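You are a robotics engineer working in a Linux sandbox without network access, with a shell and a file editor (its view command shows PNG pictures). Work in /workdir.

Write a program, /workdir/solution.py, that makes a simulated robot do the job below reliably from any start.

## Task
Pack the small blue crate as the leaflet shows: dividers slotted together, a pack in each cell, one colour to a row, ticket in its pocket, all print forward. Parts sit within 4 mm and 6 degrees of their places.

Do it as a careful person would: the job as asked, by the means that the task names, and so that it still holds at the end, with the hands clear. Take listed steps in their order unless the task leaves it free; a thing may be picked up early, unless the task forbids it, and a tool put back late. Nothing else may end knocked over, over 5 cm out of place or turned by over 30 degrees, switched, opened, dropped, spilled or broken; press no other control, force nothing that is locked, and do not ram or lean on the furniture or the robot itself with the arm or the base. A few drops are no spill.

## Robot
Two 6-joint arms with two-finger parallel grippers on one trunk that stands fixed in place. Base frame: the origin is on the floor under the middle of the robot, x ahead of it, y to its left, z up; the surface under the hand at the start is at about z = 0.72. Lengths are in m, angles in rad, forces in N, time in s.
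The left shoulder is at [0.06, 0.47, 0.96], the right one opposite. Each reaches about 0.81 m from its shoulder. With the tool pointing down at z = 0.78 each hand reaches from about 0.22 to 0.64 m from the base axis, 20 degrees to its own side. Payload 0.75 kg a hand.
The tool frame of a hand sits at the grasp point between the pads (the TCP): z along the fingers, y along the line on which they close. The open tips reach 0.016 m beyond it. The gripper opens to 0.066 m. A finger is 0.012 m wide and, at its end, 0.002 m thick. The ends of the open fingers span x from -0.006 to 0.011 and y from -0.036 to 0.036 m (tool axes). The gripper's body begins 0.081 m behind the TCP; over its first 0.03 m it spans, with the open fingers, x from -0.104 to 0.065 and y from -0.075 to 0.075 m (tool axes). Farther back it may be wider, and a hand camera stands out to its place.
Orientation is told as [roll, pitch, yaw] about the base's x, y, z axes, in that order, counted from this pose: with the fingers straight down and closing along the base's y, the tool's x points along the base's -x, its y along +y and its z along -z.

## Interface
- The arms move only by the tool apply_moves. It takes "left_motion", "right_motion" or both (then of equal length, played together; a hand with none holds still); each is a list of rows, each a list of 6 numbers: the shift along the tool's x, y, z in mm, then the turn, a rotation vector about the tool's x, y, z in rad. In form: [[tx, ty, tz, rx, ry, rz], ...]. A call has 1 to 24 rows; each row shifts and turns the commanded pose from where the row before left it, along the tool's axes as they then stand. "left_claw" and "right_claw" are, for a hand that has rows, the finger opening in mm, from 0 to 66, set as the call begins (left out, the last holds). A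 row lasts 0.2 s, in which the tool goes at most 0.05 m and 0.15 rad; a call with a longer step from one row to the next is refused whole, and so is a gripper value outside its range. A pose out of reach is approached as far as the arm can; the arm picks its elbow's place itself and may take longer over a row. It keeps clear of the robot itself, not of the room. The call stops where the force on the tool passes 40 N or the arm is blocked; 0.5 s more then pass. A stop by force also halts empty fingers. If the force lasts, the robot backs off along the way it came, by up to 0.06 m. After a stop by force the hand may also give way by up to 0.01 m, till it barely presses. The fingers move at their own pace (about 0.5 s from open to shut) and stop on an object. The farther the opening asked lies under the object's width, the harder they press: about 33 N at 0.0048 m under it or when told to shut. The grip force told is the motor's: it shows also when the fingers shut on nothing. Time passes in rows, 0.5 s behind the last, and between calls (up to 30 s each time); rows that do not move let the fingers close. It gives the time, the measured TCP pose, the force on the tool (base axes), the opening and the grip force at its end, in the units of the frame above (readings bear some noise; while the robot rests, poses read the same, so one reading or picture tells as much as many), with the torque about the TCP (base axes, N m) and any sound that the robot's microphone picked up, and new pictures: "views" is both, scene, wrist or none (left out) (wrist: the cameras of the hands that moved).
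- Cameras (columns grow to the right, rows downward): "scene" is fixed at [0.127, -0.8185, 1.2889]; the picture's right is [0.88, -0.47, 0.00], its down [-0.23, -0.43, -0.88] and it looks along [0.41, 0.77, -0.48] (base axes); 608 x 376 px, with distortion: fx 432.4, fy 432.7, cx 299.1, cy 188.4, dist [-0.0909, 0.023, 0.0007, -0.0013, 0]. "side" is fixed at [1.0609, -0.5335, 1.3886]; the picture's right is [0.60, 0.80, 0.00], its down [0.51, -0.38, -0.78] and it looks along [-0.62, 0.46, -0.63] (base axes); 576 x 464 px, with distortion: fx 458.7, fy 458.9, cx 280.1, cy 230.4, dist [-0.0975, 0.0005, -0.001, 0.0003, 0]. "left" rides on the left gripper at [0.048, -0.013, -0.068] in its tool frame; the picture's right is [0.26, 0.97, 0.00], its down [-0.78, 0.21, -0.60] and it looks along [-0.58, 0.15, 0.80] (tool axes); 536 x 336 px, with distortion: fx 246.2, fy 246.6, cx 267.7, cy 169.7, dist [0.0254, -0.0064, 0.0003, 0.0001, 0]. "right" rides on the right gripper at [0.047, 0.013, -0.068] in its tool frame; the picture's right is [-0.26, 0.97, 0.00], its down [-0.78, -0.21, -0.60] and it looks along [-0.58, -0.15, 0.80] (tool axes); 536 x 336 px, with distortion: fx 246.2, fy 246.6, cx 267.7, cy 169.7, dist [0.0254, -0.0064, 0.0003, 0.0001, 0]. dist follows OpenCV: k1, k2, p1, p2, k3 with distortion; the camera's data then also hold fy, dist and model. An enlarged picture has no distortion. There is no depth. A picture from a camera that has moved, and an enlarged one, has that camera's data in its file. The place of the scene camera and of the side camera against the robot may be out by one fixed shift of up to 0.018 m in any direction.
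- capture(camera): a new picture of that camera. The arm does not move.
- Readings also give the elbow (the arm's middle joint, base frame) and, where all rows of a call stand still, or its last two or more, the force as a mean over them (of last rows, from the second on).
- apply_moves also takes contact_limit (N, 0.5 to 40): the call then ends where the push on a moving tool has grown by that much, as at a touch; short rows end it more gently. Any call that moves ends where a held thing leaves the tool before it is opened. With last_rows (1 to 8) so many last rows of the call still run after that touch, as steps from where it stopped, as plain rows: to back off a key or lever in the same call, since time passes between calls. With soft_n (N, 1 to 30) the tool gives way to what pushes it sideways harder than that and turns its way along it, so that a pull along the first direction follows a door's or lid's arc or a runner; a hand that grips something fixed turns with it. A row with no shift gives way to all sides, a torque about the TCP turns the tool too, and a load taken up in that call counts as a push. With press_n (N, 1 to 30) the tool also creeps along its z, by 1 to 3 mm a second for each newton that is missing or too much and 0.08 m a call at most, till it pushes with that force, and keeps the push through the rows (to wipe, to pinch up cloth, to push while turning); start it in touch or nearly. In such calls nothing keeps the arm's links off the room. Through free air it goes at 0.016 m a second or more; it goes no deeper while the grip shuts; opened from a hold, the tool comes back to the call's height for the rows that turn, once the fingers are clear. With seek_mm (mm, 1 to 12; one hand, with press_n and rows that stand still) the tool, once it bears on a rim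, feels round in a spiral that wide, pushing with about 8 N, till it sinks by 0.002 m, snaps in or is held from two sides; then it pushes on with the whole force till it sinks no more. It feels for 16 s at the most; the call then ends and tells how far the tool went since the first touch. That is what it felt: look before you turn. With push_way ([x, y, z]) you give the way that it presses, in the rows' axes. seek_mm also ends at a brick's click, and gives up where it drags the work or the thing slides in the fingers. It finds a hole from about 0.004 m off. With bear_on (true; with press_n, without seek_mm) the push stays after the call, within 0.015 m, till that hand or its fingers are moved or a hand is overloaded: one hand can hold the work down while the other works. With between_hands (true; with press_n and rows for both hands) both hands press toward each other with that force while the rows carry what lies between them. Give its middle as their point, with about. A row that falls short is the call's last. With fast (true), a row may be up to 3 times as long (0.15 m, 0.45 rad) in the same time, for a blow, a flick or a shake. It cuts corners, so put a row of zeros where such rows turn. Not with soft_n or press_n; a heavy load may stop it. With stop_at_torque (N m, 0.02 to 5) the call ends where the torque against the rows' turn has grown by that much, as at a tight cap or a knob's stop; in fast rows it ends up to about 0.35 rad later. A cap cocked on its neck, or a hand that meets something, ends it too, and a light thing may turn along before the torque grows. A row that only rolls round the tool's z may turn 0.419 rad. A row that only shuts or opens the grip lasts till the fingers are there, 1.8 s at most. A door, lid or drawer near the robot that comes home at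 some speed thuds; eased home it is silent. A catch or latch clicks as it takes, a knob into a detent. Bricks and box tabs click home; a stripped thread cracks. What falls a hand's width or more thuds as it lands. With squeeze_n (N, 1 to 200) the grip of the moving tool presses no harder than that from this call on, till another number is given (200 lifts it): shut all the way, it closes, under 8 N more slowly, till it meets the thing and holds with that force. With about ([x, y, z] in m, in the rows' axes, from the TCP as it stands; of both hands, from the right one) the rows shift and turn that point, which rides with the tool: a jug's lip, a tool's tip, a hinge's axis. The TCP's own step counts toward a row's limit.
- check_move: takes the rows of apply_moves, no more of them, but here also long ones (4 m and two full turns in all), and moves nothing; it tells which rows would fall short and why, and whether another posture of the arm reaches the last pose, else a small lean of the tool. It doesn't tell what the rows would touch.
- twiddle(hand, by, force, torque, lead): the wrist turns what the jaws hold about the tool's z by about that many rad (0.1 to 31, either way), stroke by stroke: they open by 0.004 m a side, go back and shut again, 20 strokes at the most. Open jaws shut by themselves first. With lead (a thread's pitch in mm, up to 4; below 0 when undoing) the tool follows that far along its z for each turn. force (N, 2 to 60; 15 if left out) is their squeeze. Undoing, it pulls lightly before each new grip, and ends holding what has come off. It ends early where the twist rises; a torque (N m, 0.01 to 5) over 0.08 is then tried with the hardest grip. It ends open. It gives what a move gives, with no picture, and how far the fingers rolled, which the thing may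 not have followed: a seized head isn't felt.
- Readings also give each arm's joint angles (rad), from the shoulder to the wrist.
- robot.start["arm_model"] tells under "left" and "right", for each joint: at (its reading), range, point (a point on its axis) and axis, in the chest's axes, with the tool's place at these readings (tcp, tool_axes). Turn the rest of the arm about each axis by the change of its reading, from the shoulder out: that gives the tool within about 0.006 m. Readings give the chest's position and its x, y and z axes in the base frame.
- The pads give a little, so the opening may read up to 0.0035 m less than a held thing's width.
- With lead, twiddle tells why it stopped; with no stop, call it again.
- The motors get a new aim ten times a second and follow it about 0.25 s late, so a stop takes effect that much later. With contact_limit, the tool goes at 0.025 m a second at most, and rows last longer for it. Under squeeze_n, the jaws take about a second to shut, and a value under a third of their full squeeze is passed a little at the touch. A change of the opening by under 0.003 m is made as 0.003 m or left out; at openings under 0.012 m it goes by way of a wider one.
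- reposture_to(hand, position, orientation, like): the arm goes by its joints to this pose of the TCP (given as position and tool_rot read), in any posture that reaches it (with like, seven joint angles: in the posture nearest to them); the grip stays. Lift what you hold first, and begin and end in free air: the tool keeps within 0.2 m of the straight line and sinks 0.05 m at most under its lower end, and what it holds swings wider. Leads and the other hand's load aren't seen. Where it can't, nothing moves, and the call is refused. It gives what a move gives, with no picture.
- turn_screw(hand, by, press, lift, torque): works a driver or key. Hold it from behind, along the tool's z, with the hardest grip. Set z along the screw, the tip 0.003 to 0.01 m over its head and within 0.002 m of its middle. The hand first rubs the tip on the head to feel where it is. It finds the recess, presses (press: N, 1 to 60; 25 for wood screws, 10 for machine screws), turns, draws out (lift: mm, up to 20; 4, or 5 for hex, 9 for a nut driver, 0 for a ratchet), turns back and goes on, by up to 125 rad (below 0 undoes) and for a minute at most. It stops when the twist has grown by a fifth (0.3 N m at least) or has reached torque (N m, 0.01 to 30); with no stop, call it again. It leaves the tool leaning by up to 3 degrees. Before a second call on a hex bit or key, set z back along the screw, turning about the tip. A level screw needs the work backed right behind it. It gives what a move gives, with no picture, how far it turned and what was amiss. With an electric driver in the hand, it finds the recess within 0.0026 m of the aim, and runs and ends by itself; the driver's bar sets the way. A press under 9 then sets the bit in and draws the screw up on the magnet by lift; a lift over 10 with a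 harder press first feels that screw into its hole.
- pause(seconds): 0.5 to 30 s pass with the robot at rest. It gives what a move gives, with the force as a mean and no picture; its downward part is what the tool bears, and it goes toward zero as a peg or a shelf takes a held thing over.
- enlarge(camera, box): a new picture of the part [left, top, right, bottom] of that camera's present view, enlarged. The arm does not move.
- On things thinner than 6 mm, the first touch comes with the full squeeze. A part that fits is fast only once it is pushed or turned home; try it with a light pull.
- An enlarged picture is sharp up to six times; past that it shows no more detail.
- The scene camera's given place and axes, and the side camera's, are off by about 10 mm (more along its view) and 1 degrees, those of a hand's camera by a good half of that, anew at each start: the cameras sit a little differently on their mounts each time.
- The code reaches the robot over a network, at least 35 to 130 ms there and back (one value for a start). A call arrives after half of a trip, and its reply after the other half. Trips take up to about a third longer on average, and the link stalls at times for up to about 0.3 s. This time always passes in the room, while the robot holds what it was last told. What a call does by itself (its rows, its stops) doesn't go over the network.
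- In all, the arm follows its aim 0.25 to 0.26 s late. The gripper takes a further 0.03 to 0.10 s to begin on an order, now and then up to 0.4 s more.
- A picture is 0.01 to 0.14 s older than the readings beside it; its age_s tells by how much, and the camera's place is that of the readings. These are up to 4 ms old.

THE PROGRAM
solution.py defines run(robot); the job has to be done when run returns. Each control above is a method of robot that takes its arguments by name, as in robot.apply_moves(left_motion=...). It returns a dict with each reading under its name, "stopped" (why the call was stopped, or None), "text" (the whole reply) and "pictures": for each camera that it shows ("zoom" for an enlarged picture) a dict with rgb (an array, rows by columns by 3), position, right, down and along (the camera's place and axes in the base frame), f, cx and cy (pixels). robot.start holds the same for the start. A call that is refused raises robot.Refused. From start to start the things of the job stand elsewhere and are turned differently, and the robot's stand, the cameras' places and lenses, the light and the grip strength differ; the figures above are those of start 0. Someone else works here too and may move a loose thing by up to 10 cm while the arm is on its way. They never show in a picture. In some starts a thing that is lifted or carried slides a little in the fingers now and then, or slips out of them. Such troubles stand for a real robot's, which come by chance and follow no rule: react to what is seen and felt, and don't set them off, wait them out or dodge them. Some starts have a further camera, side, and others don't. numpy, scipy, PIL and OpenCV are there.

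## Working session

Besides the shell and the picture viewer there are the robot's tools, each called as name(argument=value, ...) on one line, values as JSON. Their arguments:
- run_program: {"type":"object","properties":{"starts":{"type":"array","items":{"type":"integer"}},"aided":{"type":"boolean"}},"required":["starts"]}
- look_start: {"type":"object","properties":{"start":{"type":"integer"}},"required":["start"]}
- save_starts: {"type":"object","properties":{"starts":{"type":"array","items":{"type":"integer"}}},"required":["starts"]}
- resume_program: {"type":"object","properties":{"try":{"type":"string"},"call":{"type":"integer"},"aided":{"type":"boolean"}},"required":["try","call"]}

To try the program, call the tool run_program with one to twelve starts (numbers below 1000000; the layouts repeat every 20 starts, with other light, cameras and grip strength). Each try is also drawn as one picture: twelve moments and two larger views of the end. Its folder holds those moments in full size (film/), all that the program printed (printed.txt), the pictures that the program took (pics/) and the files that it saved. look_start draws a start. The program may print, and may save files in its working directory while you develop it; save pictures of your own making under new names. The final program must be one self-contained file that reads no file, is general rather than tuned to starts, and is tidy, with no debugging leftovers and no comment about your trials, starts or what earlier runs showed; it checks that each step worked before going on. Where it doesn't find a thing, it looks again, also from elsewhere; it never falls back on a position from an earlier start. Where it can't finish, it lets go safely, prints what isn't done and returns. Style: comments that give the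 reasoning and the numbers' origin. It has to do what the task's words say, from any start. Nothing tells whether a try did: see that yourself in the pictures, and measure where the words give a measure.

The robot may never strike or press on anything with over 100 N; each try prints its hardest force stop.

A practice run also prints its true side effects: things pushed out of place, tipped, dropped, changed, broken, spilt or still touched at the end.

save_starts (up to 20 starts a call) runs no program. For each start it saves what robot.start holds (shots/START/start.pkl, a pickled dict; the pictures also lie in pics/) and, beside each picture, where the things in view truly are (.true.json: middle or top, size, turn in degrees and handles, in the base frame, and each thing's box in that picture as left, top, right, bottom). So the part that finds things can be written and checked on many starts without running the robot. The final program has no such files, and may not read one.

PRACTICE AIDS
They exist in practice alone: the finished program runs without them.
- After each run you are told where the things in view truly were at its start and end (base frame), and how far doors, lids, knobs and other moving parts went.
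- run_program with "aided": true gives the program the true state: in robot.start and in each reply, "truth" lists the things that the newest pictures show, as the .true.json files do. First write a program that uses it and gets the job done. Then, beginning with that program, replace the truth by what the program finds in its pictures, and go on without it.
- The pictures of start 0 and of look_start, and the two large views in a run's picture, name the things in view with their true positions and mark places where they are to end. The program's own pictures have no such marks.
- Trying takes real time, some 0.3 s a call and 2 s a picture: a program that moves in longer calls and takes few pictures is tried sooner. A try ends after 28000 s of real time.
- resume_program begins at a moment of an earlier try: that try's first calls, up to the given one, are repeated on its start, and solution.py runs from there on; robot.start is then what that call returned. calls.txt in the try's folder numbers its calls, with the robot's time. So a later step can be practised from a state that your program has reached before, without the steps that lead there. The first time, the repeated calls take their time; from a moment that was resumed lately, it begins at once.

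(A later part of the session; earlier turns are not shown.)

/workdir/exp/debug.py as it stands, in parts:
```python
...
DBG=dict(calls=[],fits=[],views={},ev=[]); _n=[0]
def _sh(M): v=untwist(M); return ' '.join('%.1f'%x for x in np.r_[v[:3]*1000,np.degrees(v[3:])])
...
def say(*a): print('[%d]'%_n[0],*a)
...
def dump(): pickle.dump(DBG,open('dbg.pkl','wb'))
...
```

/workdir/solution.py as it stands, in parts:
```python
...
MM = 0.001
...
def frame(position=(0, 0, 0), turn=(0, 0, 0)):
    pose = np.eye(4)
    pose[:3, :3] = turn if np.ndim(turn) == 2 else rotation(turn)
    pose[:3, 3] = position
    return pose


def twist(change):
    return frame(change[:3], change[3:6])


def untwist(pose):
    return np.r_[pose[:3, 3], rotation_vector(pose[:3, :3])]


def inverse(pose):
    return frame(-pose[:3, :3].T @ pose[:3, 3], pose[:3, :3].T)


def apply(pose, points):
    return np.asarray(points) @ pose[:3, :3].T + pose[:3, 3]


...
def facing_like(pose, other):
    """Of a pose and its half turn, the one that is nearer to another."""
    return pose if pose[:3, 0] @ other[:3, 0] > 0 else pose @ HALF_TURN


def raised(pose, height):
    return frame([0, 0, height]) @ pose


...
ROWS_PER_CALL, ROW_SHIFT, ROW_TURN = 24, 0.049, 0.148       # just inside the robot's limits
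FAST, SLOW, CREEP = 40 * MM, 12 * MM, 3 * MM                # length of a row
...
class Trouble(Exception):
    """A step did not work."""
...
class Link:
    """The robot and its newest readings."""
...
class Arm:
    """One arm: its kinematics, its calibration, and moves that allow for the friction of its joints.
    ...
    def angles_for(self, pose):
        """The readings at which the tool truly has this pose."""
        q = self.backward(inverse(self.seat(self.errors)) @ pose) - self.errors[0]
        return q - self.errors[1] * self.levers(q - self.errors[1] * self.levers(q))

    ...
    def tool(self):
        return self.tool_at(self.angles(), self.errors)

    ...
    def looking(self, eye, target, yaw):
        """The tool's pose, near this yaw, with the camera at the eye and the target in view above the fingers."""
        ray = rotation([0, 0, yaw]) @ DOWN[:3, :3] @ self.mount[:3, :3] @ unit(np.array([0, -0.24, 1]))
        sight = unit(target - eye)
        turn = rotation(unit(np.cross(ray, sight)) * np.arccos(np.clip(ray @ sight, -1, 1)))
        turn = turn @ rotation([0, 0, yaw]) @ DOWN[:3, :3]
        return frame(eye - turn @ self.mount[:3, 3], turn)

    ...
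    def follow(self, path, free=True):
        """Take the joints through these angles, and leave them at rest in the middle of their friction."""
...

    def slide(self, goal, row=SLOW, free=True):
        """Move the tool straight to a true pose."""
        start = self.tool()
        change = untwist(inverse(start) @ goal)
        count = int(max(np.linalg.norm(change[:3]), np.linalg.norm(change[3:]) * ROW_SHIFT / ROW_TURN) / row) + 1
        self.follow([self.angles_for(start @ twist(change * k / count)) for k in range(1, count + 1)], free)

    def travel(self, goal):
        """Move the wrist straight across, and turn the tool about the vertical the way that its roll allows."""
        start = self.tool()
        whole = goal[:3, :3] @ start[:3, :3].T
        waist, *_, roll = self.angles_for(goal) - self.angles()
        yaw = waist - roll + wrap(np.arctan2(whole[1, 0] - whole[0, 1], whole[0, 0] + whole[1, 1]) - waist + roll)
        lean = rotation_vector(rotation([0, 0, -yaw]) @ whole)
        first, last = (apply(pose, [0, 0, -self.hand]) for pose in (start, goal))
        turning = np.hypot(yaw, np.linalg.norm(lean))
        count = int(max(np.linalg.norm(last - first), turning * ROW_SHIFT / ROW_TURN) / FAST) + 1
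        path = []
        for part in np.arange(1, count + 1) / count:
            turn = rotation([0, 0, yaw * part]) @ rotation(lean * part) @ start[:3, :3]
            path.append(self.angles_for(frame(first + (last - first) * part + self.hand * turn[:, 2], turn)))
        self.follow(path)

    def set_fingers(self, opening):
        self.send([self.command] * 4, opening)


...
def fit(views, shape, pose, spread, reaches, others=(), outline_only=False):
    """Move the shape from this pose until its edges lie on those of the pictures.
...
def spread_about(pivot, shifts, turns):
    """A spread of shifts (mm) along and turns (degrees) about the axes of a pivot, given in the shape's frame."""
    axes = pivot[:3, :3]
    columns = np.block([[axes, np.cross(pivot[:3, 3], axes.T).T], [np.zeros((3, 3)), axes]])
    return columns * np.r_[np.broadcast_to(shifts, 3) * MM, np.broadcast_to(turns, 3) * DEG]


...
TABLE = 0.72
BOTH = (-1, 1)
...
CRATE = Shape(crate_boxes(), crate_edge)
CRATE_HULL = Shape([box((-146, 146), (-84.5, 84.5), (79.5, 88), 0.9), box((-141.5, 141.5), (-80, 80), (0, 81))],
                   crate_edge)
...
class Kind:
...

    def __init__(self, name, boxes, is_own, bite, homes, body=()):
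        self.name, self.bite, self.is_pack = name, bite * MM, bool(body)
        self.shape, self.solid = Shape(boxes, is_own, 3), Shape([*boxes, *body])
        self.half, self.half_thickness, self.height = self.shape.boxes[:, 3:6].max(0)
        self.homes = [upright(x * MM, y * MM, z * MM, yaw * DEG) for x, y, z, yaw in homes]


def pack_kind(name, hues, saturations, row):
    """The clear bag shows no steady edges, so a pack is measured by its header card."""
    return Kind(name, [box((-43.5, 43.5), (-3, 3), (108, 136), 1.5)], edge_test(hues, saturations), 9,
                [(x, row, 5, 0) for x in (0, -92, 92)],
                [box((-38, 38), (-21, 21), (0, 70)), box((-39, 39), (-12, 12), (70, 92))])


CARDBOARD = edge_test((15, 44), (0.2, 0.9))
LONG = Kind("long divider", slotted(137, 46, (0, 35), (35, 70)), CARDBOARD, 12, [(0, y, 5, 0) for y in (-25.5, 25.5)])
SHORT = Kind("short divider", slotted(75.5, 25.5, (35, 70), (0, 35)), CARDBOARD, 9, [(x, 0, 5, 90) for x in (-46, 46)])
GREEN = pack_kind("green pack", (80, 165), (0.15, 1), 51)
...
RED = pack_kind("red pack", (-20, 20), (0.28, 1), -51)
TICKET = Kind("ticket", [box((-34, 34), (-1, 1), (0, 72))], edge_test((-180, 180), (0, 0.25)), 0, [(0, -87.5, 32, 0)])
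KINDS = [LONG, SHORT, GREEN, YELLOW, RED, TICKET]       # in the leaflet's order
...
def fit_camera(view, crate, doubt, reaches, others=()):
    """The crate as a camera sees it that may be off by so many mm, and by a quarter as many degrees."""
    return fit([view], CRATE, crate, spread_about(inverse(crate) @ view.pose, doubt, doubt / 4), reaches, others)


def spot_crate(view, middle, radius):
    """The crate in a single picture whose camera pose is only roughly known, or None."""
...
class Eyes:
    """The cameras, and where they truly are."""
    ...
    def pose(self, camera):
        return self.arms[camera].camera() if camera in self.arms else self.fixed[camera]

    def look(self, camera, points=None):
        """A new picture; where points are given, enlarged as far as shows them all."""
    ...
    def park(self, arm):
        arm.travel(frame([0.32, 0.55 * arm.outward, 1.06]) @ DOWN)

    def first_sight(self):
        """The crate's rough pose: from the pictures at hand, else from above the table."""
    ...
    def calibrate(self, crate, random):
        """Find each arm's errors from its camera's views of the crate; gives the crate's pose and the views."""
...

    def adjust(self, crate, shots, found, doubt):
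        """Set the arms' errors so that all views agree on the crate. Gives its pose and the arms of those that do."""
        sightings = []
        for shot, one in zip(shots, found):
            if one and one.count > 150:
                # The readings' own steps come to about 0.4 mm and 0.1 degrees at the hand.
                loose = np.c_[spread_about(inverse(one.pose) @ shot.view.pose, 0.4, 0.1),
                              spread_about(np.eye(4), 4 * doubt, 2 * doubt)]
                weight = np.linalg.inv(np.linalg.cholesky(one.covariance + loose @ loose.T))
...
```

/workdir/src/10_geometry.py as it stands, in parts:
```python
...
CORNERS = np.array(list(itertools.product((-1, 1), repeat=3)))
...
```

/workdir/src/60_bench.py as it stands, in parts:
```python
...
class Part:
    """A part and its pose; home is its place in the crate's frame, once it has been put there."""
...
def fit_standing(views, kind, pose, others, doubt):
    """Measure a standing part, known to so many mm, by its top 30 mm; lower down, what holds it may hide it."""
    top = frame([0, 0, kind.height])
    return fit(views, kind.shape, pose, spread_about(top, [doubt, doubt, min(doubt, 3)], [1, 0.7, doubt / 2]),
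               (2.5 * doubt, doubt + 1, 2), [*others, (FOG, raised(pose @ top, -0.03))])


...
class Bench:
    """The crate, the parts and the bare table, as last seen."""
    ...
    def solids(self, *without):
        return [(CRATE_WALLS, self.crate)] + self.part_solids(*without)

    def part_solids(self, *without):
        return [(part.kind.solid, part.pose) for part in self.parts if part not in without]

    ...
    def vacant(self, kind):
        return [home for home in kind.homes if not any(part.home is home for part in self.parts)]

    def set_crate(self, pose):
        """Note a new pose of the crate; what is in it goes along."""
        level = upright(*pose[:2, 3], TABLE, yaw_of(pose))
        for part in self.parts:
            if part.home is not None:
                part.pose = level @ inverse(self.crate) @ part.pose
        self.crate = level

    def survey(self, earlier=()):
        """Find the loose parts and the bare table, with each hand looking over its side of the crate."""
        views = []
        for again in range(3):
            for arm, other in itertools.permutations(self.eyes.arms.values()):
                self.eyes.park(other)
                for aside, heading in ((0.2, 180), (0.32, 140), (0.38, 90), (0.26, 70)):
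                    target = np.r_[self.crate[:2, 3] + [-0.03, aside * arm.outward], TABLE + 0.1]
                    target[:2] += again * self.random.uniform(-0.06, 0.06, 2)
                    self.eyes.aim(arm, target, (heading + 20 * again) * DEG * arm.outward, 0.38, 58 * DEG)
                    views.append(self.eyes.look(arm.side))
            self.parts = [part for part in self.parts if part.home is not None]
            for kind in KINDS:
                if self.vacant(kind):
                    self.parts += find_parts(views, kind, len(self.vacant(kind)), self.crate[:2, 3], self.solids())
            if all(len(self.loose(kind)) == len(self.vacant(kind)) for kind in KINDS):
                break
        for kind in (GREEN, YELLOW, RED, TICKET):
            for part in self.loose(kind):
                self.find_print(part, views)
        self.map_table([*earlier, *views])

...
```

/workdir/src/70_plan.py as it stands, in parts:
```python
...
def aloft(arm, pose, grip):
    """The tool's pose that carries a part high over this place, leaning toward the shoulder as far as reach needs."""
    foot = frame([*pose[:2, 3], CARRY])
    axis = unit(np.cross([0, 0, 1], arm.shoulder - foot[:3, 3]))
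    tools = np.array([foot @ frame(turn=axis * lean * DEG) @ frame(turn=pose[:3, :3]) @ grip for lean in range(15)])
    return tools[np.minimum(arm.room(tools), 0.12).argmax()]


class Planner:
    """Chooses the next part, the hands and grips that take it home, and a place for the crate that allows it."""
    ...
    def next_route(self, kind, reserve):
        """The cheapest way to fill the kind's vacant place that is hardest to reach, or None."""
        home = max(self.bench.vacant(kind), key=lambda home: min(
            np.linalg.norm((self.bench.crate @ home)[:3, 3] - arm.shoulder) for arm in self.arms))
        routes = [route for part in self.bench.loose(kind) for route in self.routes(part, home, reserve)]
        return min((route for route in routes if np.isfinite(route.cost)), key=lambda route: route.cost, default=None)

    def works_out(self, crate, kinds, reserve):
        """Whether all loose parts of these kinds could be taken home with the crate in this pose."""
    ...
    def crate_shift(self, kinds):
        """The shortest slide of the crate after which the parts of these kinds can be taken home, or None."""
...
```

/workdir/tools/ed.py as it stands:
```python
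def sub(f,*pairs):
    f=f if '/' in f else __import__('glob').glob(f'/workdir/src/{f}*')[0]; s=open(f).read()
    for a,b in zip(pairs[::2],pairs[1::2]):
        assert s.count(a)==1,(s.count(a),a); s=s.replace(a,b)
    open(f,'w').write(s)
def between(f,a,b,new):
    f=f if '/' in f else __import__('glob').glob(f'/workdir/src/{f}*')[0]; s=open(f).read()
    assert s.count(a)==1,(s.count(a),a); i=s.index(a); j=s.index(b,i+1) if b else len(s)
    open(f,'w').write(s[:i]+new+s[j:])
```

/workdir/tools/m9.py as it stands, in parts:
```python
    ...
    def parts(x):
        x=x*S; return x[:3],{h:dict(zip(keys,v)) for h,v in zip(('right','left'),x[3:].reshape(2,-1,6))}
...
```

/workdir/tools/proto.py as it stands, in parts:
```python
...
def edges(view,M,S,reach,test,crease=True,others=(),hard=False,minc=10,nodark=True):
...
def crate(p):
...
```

```bash
cd /workdir && cat > src/80_hands.py <<'E'


# ---------------------------------------------------------------------------
# Handling: every move toward a thing is steered by a fresh measurement
# ---------------------------------------------------------------------------

BACKED_OFF = frame([0, 0, -0.055])      # from here a hand's camera sees what lies before its fingers


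class Missing(Trouble):
    """A thing is not where it was last seen."""


def miss_of(kind, pose, goal):
    """How far (m) the part's worst corner is from where it should be, along each of the goal's axes."""
    corners = np.array([[x * kind.half, 0, z] for x in BOTH for z in (0, kind.height)])
    return abs(apply(inverse(goal) @ pose, corners) - corners).max(0)


class Hand:
    """An arm at work, while the other one stands off and watches."""

    def __init__(self, bench, arm):
        self.bench, self.eyes, self.arm = bench, bench.eyes, arm
        self.other, = (other for other in self.eyes.arms.values() if other is not arm)
        self.part = self.grip = None

    def make_room(self, *places):
        other, target = self.other, apply(self.bench.crate, [0, 0, 0.1])
        aside = max(0.45, *(other.outward * place[1, 3] + 0.42 for place in places), other.outward * target[1] + 0.5)
        eye = np.array([0.36, other.outward * aside, 1.1])
        other.travel(other.looking(eye, target, np.arctan2(*(target - eye)[1::-1])))

    def views_of(self, part):
        """Pictures of a part; near the crate, from all cameras, each placed anew by the crate in its picture."""
        bench, kind = self.bench, part.kind
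        views = [self.eyes.look(self.arm.side)]
        if (abs(apply(inverse(bench.crate), part.pose[:3, 3])[:2]) > [0.146, 0.1]).any():
            return views
        points = np.r_[apply(bench.crate, CRATE_HULL.edges[:, :3]), apply(part.pose, kind.shape.edges[:, :3])]
        views += [self.eyes.look(camera, points) for camera in (self.other.side, *self.eyes.fixed)]
        bench.track_crate(views)
        for view in views:
            found = fit_camera(view, bench.crate, 1, (3, 2), bench.part_solids())
            if found.share > 0.3 and found.count > 60:
                view.pose = bench.crate @ inverse(found.pose) @ view.pose
        return views

    def measure_standing(self, part):
        found = fit_standing(self.views_of(part), part.kind, part.pose, self.bench.solids(part), 3)
        if found.share < 0.4 or found.count < 12:
            raise Missing(f"a {part.kind.name} is not where it was")
        part.pose = found.pose

    def measure_held(self):
        """Find how the part sits in the fingers: it may have slid and turned between them, but hardly across."""
        part, kind = self.part, self.part.kind
        change = untwist(inverse(self.grip) @ self.meant) * [1, 0, 1, 0, 1, 0]
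        grip = self.meant @ inverse(twist(change))
        part.pose = self.arm.tool() @ inverse(grip)
        views, pinch = self.views_of(part), frame(apply(grip, [0, 0, PINCH]))
        for doubt, reaches in ((2, (5, 3, 2)), (8, (20, 10, 5, 2))):
            found = fit(views, kind.shape, part.pose, spread_about(pinch, [doubt, 1, doubt], [1, doubt, 0.7]),
                        reaches, self.bench.solids(part))
            if found.share > 0.4 and found.count > 8:
                part.pose, self.grip = found.pose, inverse(found.pose) @ self.arm.tool()
                return
        raise Missing(f"a {kind.name} is not in the fingers")

    def take(self, part, grip):
        arm = self.arm
        arm.set_fingers(part.kind.opening)
        arm.travel(aloft(arm, part.pose, grip))
        arm.slide(part.pose @ grip @ BACKED_OFF)
        self.measure_standing(part)
        arm.slide(part.pose @ grip @ frame([0, 0, -0.035]), part.pose @ grip)
        arm.set_fingers(0)
        self.part, self.grip, self.meant, part.home = part, grip, grip, None
        arm.slide(raised(part.pose, HOVER - part.pose[2, 3]) @ grip, aloft(arm, part.pose, grip))

    def lower(self, place):
        """Lower the part by stages. It goes on only where it is seen to be in line, and back where it has caught."""
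        arm, kind, stage = self.arm, self.part.kind, 0
        arm.travel(aloft(arm, place(), self.grip))
        if kind.is_pack:
            self.measure_held()
        heights = [TABLE + height * MM for height in kind.stages] + [place()[2, 3]]
        for _ in range(16):
            goal = lambda: raised(place(), heights[stage] - place()[2, 3])
            arm.slide(goal() @ self.grip, row=CREEP if stage else SLOW, free=stage == 0)
            self.measure_held()
            miss = miss_of(kind, self.part.pose, goal()) / MM
            say('   stage', stage, _sh(inverse(goal()) @ self.part.pose), '|', miss.round(1), '| grip', _sh(inverse(self.meant) @ self.grip), self.arm.link.readings[arm.side + '_contact_force'])
            if (miss < kind.play).all():
                if stage == len(heights) - 1:
                    return
                stage += 1
            elif miss[2] > 4:
                stage = max(stage - 1, 0)
        raise Trouble(f"a {kind.name} does not go in")

    def let_go(self):
        arm, part, grip = self.arm, self.part, self.grip
        arm.set_fingers(14)
        self.part = None
        arm.slide(arm.tool() @ BACKED_OFF)
        try:
            self.measure_standing(part)
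        finally:
            arm.slide(aloft(arm, part.pose, self.meant), row=FAST)

    def slide_crate(self, grip, goal):
        arm, bench = self.arm, self.bench
        self.make_room(bench.crate @ grip, goal @ grip)
        arm.set_fingers(30)
        arm.travel(aloft(arm, bench.crate, grip))
        arm.slide(raised(bench.crate, 0.06) @ grip)
        bench.track_crate([self.eyes.look(camera) for camera in self.eyes.arms])
        arm.slide(raised(bench.crate, 0.04) @ grip, bench.crate @ grip)
        arm.set_fingers(0)
        arm.slide(goal @ grip, row=CREEP, free=False)
        bench.set_crate(arm.tool() @ inverse(grip))
        arm.slide(arm.tool(), free=False)
        arm.set_fingers(30)
        arm.slide(raised(bench.crate, 0.06) @ grip, aloft(arm, bench.crate, grip))
        bench.track_crate([self.eyes.look(camera) for camera in self.eyes.arms])
E
cat > src/90_job.py <<'E'


# ---------------------------------------------------------------------------
# The job
# ---------------------------------------------------------------------------

class Job:
    def __init__(self, robot):
        link = Link(robot)
        self.arms = {side: Arm(link, side) for side in ("right", "left")}
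        self.eyes = Eyes(link, self.arms)
        self.bench = Bench(self.eyes)
        self.planner = Planner(self.bench, self.arms)
        self.hands = {arm: Hand(self.bench, arm) for arm in self.arms.values()}

    def prepare(self):
        bench, eyes = self.bench, self.eyes
        bench.crate, views = eyes.calibrate(eyes.first_sight(), bench.random)
        bench.survey(views)
        for arm in self.arms.values():
            eyes.park(arm)
        eyes.place_fixed(bench.crate, bench.part_solids())

    def carry(self, route):
        bench, part = self.bench, route.part
        for leg in route.legs:
            hand, place = self.hands[leg.arm], inverse(bench.crate) @ leg.goal
            say(part.kind.name, leg.arm.side, 'from', _sh(part.pose), 'to', _sh(place), 'grip', _sh(leg.grip))
            hand.make_room(part.pose, leg.goal)
            hand.take(part, leg.grip)
            hand.lower(lambda: bench.crate @ place)
            hand.let_go()
            say('   rests', _sh(inverse(bench.crate @ place) @ part.pose))
        part.home = route.home

    def step(self):
        bench, planner = self.bench, self.planner
        kinds = [kind for kind in KINDS if bench.vacant(kind)]
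        route = planner.next_route(kinds[0], 0.07)
        if route is None or (not any(part.home is not None for part in bench.parts) and not planner.works_out(bench.crate, kinds, 0.1)):
            leg = planner.crate_shift(kinds) or planner.crate_shift(kinds[:1])
            say('shift', leg.arm.side, _sh(bench.crate), '->', _sh(leg.goal), _sh(leg.grip))
            self.hands[leg.arm].slide_crate(leg.grip, leg.goal)
            say('   now', _sh(bench.crate))
        else:
            self.carry(route)
E
cd tools && python - <<'E'
from ed import *
between('20','    def slide(self, goal, row','    def travel','''    def slide(self, *goals, row=SLOW, free=True):
        """Move the tool straight to one true pose after the other."""
        path = []
        for start, goal in zip([self.tool(), *goals], goals):
            change = untwist(inverse(start) @ goal)
            count = int(max(np.linalg.norm(change[:3]), np.linalg.norm(change[3:]) * ROW_SHIFT / ROW_TURN) / row) + 1
            path += [self.angles_for(start @ twist(change * k / count)) for k in range(1, count + 1)]
        self.follow(path, free)

''')
sub('40','''    def __init__(self, name, boxes, is_own, bite, homes, body=()):
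''','''    def __init__(self, name, boxes, is_own, bite, homes, stages, play, body=()):
        self.stages, self.play, self.opening = stages, np.array(play), 26
''','''[(x, row, 5, 0) for x in (0, -92, 92)],
''','''[(x, row, 5, 0) for x in (0, -92, 92)], (94, 55), (2, 2, 2.5),
''','''for y in (-25.5, 25.5)])''','''for y in (-25.5, 25.5)],
            (96, 71, 52), (1.2, 1.2, 2.5))''','''for x in (-46, 46)])''','''for x in (-46, 46)],
             (94, 56), (1.2, 1.2, 2.5))''','''[(0, -87.5, 32, 0)])''','''[(0, -87.5, 32, 0)], (94, 52), (2, 1.3, 2.5))''')
sub('50','''    def adjust(self''','''    def place_fixed(self, crate, others):
        """Find the fixed cameras' true poses by the crate; one that doesn't show it well is left out."""
        for camera in list(self.fixed):
            view = self.look(camera, apply(crate, CORNERS * [0.19, 0.13, 0.07] + [0, 0, 0.04]))
            rough = spot_crate(view, crate[:2, 3], 0.3)
            guesses = [fit_camera(view, crate, 8, (30, 15, 8, 4), others), *[rough] * bool(rough)]
            found = max((fit_camera(view, facing_like(guess.pose, crate), 4, (4, 3, 2), others) for guess in guesses),
                        key=lambda one: one.share)
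            say(camera, found.share, found.count, _sh(inverse(crate) @ found.pose))
            self.fixed[camera] = crate @ inverse(found.pose) @ view.pose
            if found.share < 0.45:
                del self.fixed[camera]

    def adjust(self''')
sub('60','''    def survey(self''','''    def track_crate(self, views):
        found = fit(views, CRATE, self.crate, spread_about(np.eye(4), [3, 3, 0], [0, 0, 1]), (7, 3), self.part_solids())
        if found.share < 0.25:
            raise Missing("the crate is not where it was")
        self.set_crate(found.pose)

    def survey(self''')
E
cd .. && cat > exp/main.py <<'E'
def state_of(J):
    B=J.bench
    return dict(n=_n[0],t=J.eyes.link.readings['time_s'],crate=B.crate,parts=[(KINDS.index(p.kind),p.pose,None if p.home is None else [h is p.home for h in p.kind.homes].index(True)) for p in B.parts],bare=B.bare,stands=[p for s,p in B.stands],fixed=dict(J.eyes.fixed),arms={h:(a.errors.copy(),a.lead_errors.copy(),a.command.copy()) for h,a in J.arms.items()})
def restore(J,S):
    B=J.bench; B.crate=S['crate']; B.bare=S['bare']; B.stands=[(STAND,p) for p in S['stands']]; J.eyes.fixed=S['fixed']; B.parts=[]; _n[0]=S['n']
    for k,p,h in S['parts']:
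        B.parts.append(Part(KINDS[k],p)); B.parts[-1].home=None if h is None else KINDS[k].homes[h]
    for h,a in J.arms.items(): a.errors,a.lead_errors,a.command=S['arms'][h]
def run(robot):
    J=Job(robot); DBG['states']=[]
    try:
        J.prepare(); say('crate',_sh(J.bench.crate),len(J.bench.parts))
        for i in range(20):
            DBG['states'].append(state_of(J)); dump()
            if not any(J.bench.vacant(k) for k in KINDS): break
            J.step()
    except Exception: traceback.print_exc(limit=-3,file=__import__('sys').stdout)
    finally: dump()
E
cat > mk.sh <<'E'
cd /workdir; cat src/*.py exp/debug.py exp/main.py > solution.py; python -m pyflakes solution.py 2>/dev/null | grep -v redefinition; python -m py_compile solution.py
E
sh mk.sh
```

```text
(no output)
```

run_program(starts=[5,12])

```text
start 5: the program ran to its end; ended at 756 s after 520 calls; force stops 0; side effects: green pack is still touched; picture: runs/012_start5/film.png
truly, at the start (base frame, m): small crate middle [0.471, -0.201, 0.764], turned 4.0 degrees; long divider middle [0.512, -0.365, 0.765], turned -8.0 degrees; short divider middle [0.5, -0.444, 0.765], turned -8.0 degrees; long divider middle [0.506, -0.405, 0.765], turned -8.0 degrees; short divider middle [0.494, -0.484, 0.765], turned -8.0 degrees; order ticket middle [0.489, -0.524, 0.766], turned -8.0 degrees; garlic pack middle [0.438, 0.184, 0.794], turned -82.0 degrees; garlic pack middle [0.533, 0.092, 0.794], turned -80.0 degrees; garlic pack middle [0.342, 0.276, 0.794], turned -83.0 degrees; salted pack middle [0.496, 0.303, 0.794], turned -77.0 degrees; salted pack middle [0.379, 0.066, 0.794], turned -79.0 degrees; salted pack middle [0.419, 0.29, 0.794], turned -80.0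 degrees; chilli pack middle [0.361, 0.171, 0.794], turned -77.0 degrees; chilli pack middle [0.456, 0.079, 0.794], turned -83.0 degrees; chilli pack middle [0.514, 0.198, 0.794], turned -79.0 degrees; flavour tray middle [0.438, 0.184, 0.727], turned -80.0 degrees
truly, at the end (base frame, m): small crate middle [0.472, -0.201, 0.764], turned 4.0 degrees; long divider middle [0.473, -0.222, 0.761], turned -176.0 degrees; short divider middle [0.517, -0.193, 0.761], turned -86.0 degrees; long divider middle [0.469, -0.171, 0.761], turned -176.0 degrees; short divider middle [0.426, -0.199, 0.761], turned -86.0 degrees; order ticket middle [0.489, -0.522, 0.766], turned -9.0 degrees; garlic pack middle [0.56, -0.138, 0.794], turned 4.0 degrees; garlic pack middle [0.533, 0.092, 0.794], turned -80.0 degrees; garlic pack middle [0.466, -0.145, 0.839], turned 4.0 degrees; salted pack middle [0.496, 0.303, 0.794], turned -77.0 degrees; salted pack middle [0.379, 0.066, 0.794], turned -79.0 degrees; salted pack middle [0.419, 0.29, 0.794], turned -80.0 degrees; chilli pack middle [0.361, 0.171, 0.794], turned -77.0 degrees; chilli pack middle [0.456, 0.079, 0.794], turned -83.0 degrees; chilli pack middle [0.514, 0.198, 0.794], turned -79.0 degrees; divider stand middle [0.501, -0.441, 0.734], turned -99.0 degrees
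truly, parts that move: bench scale tare button slides from 0 (shut) to 2 (open) mm: -0 at the start, -0 to -0 on the way, -0 at the end
p -0.5 0.6 -4.2 0.1 -0.6 -0.0 [-1.0, 1.4, -1.1]
[422]    stage 2 0.6 -0.7 1.1 0.1 -0.2 -0.0 | [0.6 0.8 1.3] | grip -0.9 0.5 -4.5 0.1 -0.6 -0.0 [3.9, -6.4, 0.0]
[426]    rests 0.4 -0.3 0.9 0.3 -0.2 0.4
[426] green pack right from 303.8 -0.4 720.9 0.1 -0.4 -79.6 to 0.0 51.0 5.0 0.0 0.0 0.0 grip 0.0 0.0 128.0 0.0 180.0 0.0
[445]    stage 0 0.3 -0.0 0.6 -0.2 0.1 0.3 | [0.6 0.8 0.7] | grip -0.2 0.6 -3.0 0.5 0.0 -0.1 [-0.6, -2.1, -2.4]
[450]    stage 1 0.1 1.2 0.9 -0.1 -0.1 0.1 | [0.1 1.5 0.9] | grip -0.6 0.5 -3.0 0.3 0.0 0.1 [4.1, 3.9, -0.1]
[455]    stage 2 2.3 2.6 3.0 0.5 -0.2 -0.5 | [2.3 3.  3.1] | grip -0.5 0.4 -3.1 0.3 0.1 -0.2 [-0.1, 1.0, 0.5]
[460]    stage 2 3.1 2.1 3.1 0.4 -0.3 0.1 | [3.1 2.1 3.3] | grip -0.0 0.1 -3.3 0.5 0.1 -0.3 [4.7, 2.9, 0.1]
[465]    stage 2 2.4 0.4 3.2 0.1 -0.3 0.0 | [2.4 0.4 3.4] | grip -0.1 0.1 -3.1 0.5 0.0 -0.3 [4.8, 3.9, 0.6]
[470]    stage 2 2.2 -0.7 3.0 -0.4 -0.3 0.4 | [2.2 1.  3.3] | grip -0.5 0.1 -3.0 -0.1 -0.0 -0.0 [7.8, 4.7, 5.5]
[475]    stage 2 -3.7 2.5 2.9 0.6 -0.3 -0.3 | [4.4 2.7 3.1] | grip -6.3 -0.3 -3.2 0.2 -0.0 -0.2 [5.4, 4.1, 1.3]
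[480]    stage 2 -2.2 1.6 2.9 0.5 0.0 0.0 | [2.2 1.7 2.9] | grip -6.5 0.3 -2.9 0.5 -0.2 -0.4 [-2.8, -2.2, -0.7]
[485]    stage 2 -0.9 1.2 3.0 0.1 -0.2 0.0 | [1.5 1.2 3.2] | grip -6.3 0.1 -3.3 0.5 -0.3 -0.4 [-2.1, -1.9, -0.9]
[490]    stage 2 0.1 -0.4 3.9 -0.5 -0.3 0.3 | [0.6 1.  4.2] | grip -6.2 0.1 -3.1 -0.1 -0.3 -0.1 [-2.6, -3.4, -0.9]
[495]    stage 1 -1.5 -1.1 -2.5 -0.2 0.3 0.2 | [1.5 1.3 2.7] | grip -6.2 0.3 -2.9 0.0 -0.3 -0.1 [-3.6, -3.1, -2.7]
[500]    stage 1 -1.4 0.1 -0.5 -0.2 0.2 -0.1 | [1.4 0.6 0.6] | grip -6.7 0.2 -3.1 0.0 -0.3 0.0 [1.4, 1.4, -0.4]
[505]    stage 2 1.0 2.0 4.2 0.2 -0.0 0.2 | [1.  2.1 4.2] | grip -7.0 0.0 -3.1 -0.0 -0.4 0.0 [-3.9, -3.5, -0.9]
[510]    stage 1 -0.5 0.3 -1.9 -0.0 0.1 0.1 | [0.5 0.5 1.9] | grip -7.0 0.3 -3.0 0.2 -0.3 0.1 [-2.4, -2.1, -2.7]
[515]    stage 2 2.8 1.8 4.3 0.1 -0.3 -0.3 | [2.8 2.  4.5] | grip -6.5 0.3 -3.3 0.1 -0.3 -0.2 [2.4, 1.5, -0.4]
[520]    stage 1 -1.3 -0.2 -2.2 -0.1 0.1 0.4 | [1.3 0.5 2.2] | grip -6.4 0.3 -3.1 0.1 -0.3 -0.1 [2.5, 3.3, -0.9]
Traceback (most recent call last):
  File "solution.py", line 1371, in step
    self.carry(route)
    ~~~~~~~~~~^^^^^^^
  File "solution.py", line 1356, in carry
    hand.lower(lambda: bench.crate @ place)
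    ~~~~~~~~~~^^^^^^^^^^^^^^^^^^^^^^^^^^^^^
  File "solution.py", line 1299, in lower
    raise Trouble(f"a {kind.name} does not go in")
<run_path>.Trouble: a green pack does not go in

start 12: the program ran to its end; ended at 629 s after 389 calls; force stops 0; side effects: green pack is still touched; picture: runs/012_start12/film.png
truly, at the start (base frame, m): small crate middle [0.348, -0.026, 0.764], turned -174.0 degrees; long divider middle [0.365, -0.272, 0.765], turned 10.0 degrees; short divider middle [0.378, -0.351, 0.765], turned 10.0 degrees; long divider middle [0.371, -0.312, 0.765], turned 10.0 degrees; short divider middle [0.384, -0.39, 0.765], turned 10.0 degrees; order ticket middle [0.391, -0.431, 0.766], turned 10.0 degrees; garlic pack middle [0.336, 0.302, 0.794], turned -76.0 degrees; garlic pack middle [0.439, 0.22, 0.794], turned -74.0 degrees; garlic pack middle [0.232, 0.384, 0.794], turned -77.0 degrees; salted pack middle [0.382, 0.426, 0.794], turned -71.0 degrees; salted pack middle [0.289, 0.178, 0.794], turned -73.0 degrees; salted pack middle [0.307, 0.405, 0.794], turned -74.0 degrees; chilli pack middle [0.26, 0.281, 0.794], turned -71.0 degrees; chilli pack middle [0.364, 0.199, 0.794], turned -77.0 degrees; chilli pack middle [0.411, 0.323, 0.794], turned -73.0 degrees; flavour tray middle [0.336, 0.302, 0.727], turned -74.0 degrees
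truly, at the end (base frame, m): small crate middle [0.346, -0.037, 0.764], turned -173.0 degrees; long divider middle [0.35, -0.066, 0.761], turned -173.0 degrees; short divider middle [0.301, -0.047, 0.761], turned -83.0 degrees; long divider middle [0.344, -0.016, 0.761], turned -173.0 degrees; short divider middle [0.392, -0.035, 0.761], turned -83.0 degrees; order ticket middle [0.393, -0.434, 0.766], turned 11.0 degrees; garlic pack middle [0.206, 0.097, 0.834], turned -79.0 degrees; garlic pack middle [0.439, 0.22, 0.794], turned -74.0 degrees; garlic pack middle [0.232, 0.384, 0.794], turned -77.0 degrees; salted pack middle [0.382, 0.426, 0.794], turned -71.0 degrees; salted pack middle [0.289, 0.178, 0.794], turned -73.0 degrees; salted pack middle [0.307, 0.405, 0.794], turned -74.0 degrees; chilli pack middle [0.26, 0.281, 0.794], turned -71.0 degrees; chilli pack middle [0.364, 0.199, 0.794], turned -77.0 degrees; chilli pack middle [0.411, 0.323, 0.794], turned -73.0 degrees; flavour tray middle [0.336, 0.302, 0.727], turned -74.0 degrees
truly, parts that move: bench scale tare button slides from 0 (shut) to 2 (open) mm: -0 at the start, -0 to -0 on the way, -0 at the end
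2.4, 4.8, -0.5]
[339]    stage 2 -0.4 -0.7 2.1 -0.6 0.1 0.1 | [0.4 0.8 2.1] | grip 2.5 0.1 3.5 -0.2 0.5 0.8 [2.6, 4.1, -0.4]
[346]    rests 1.0 -0.3 1.0 -0.2 0.1 -0.1
[346] green pack left from 335.5 298.0 727.0 -0.3 -0.2 -76.3 to 121.2 -153.6 0.0 0.0 0.0 93.6 grip 0.0 0.0 128.0 0.0 180.0 0.0
[359]    stage 0 -0.3 -0.8 3.2 0.2 -0.1 -0.0 | [0.6 1.2 3.3] | grip 0.1 -0.7 1.3 -0.2 -0.4 -0.1 [2.1, -3.5, 0.7]
[361]    stage 0 0.4 -0.8 1.1 0.2 -0.0 -0.0 | [0.4 1.3 1.1] | grip 0.1 -0.6 1.7 -0.2 -0.6 -0.1 [1.0, -3.6, 0.1]
[363]    stage 1 -1.4 -1.1 0.8 0.0 0.2 -0.0 | [1.4 1.3 0.9] | grip 0.1 -0.5 2.2 -0.2 -0.7 -0.1 [-0.6, -1.7, 0.5]
[365]    stage 2 -0.2 0.2 4.9 0.0 -0.1 -0.3 | [0.5 0.4 5. ] | grip -0.8 -0.5 2.6 -0.3 -1.0 -0.2 [0.0, -2.2, 7.3]
[367]    stage 1 -5.5 0.4 -3.8 0.1 0.6 -0.1 | [5.5 0.5 4.3] | grip -0.8 -0.4 2.9 -0.1 -1.1 -0.1 [-0.7, 2.2, -2.4]
[369]    stage 0 -5.5 2.1 -2.5 0.2 0.4 -0.1 | [5.5 2.2 2.8] | grip -0.8 -0.4 3.2 -0.0 -1.1 0.0 [-0.1, -0.8, -1.1]
[371]    stage 0 -1.8 2.1 -0.2 0.2 0.0 -0.2 | [1.8 2.2 0.3] | grip -0.8 -0.3 3.4 -0.0 -1.1 -0.1 [1.2, -2.8, 0.4]
[373]    stage 0 -0.8 0.9 1.7 0.0 -0.0 0.1 | [0.9 1.  1.8] | grip -0.8 -0.3 3.6 0.0 -1.2 -0.1 [-1.2, 3.3, -1.3]
[375]    stage 1 0.4 0.2 -0.0 -0.1 0.2 -0.1 | [0.9 0.4 0.2] | grip -0.8 -0.2 3.7 -0.0 -1.3 -0.1 [1.3, -1.9, -1.2]
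[377]    stage 2 2.0 0.8 6.2 0.1 -0.3 0.1 | [2.  0.9 6.4] | grip -0.8 -0.3 4.0 -0.0 -1.3 -0.1 [-0.4, 2.6, 11.5]
[379]    stage 1 -0.8 -0.5 -2.7 -0.1 0.3 -0.3 | [0.8 0.7 2.9] | grip -0.7 -0.2 4.1 -0.0 -1.5 -0.1 [0.8, -1.4, -1.4]
[381]    stage 1 -0.5 -1.3 -1.7 -0.2 0.4 0.2 | [0.5 1.4 2. ] | grip -0.7 -0.2 4.2 -0.1 -1.6 -0.0 [0.6, -1.0, -0.3]
[383]    stage 2 3.6 0.6 7.0 0.2 -0.6 0.2 | [3.6 0.7 7.5] | grip -0.7 -0.3 4.5 -0.0 -1.6 -0.0 [-0.6, 0.7, 13.8]
[385]    stage 1 0.2 -3.4 -3.0 -0.4 0.5 -0.0 | [1.3 3.4 3.4] | grip -0.7 -0.1 4.6 -0.0 -1.6 -0.0 [0.0, -1.4, -1.8]
[387]    stage 1 1.2 -2.6 -2.9 -0.3 0.3 -0.0 | [2.1 2.6 3.2] | grip -0.6 -0.1 4.7 -0.0 -1.7 -0.0 [1.3, -4.5, -0.8]
[389]    stage 1 0.7 -2.4 -2.3 -0.2 0.2 0.0 | [1.2 2.4 2.4] | grip -0.6 -0.1 4.7 -0.0 -1.7 0.0 [1.3, -4.6, 0.5]
Traceback (most recent call last):
  File "solution.py", line 1371, in step
    self.carry(route)
    ~~~~~~~~~~^^^^^^^
  File "solution.py", line 1356, in carry
    hand.lower(lambda: bench.crate @ place)
    ~~~~~~~~~~^^^^^^^^^^^^^^^^^^^^^^^^^^^^^
  File "solution.py", line 1299, in lower
    raise Trouble(f"a {kind.name} does not go in")
<run_path>.Trouble: a green pack does not go in
```

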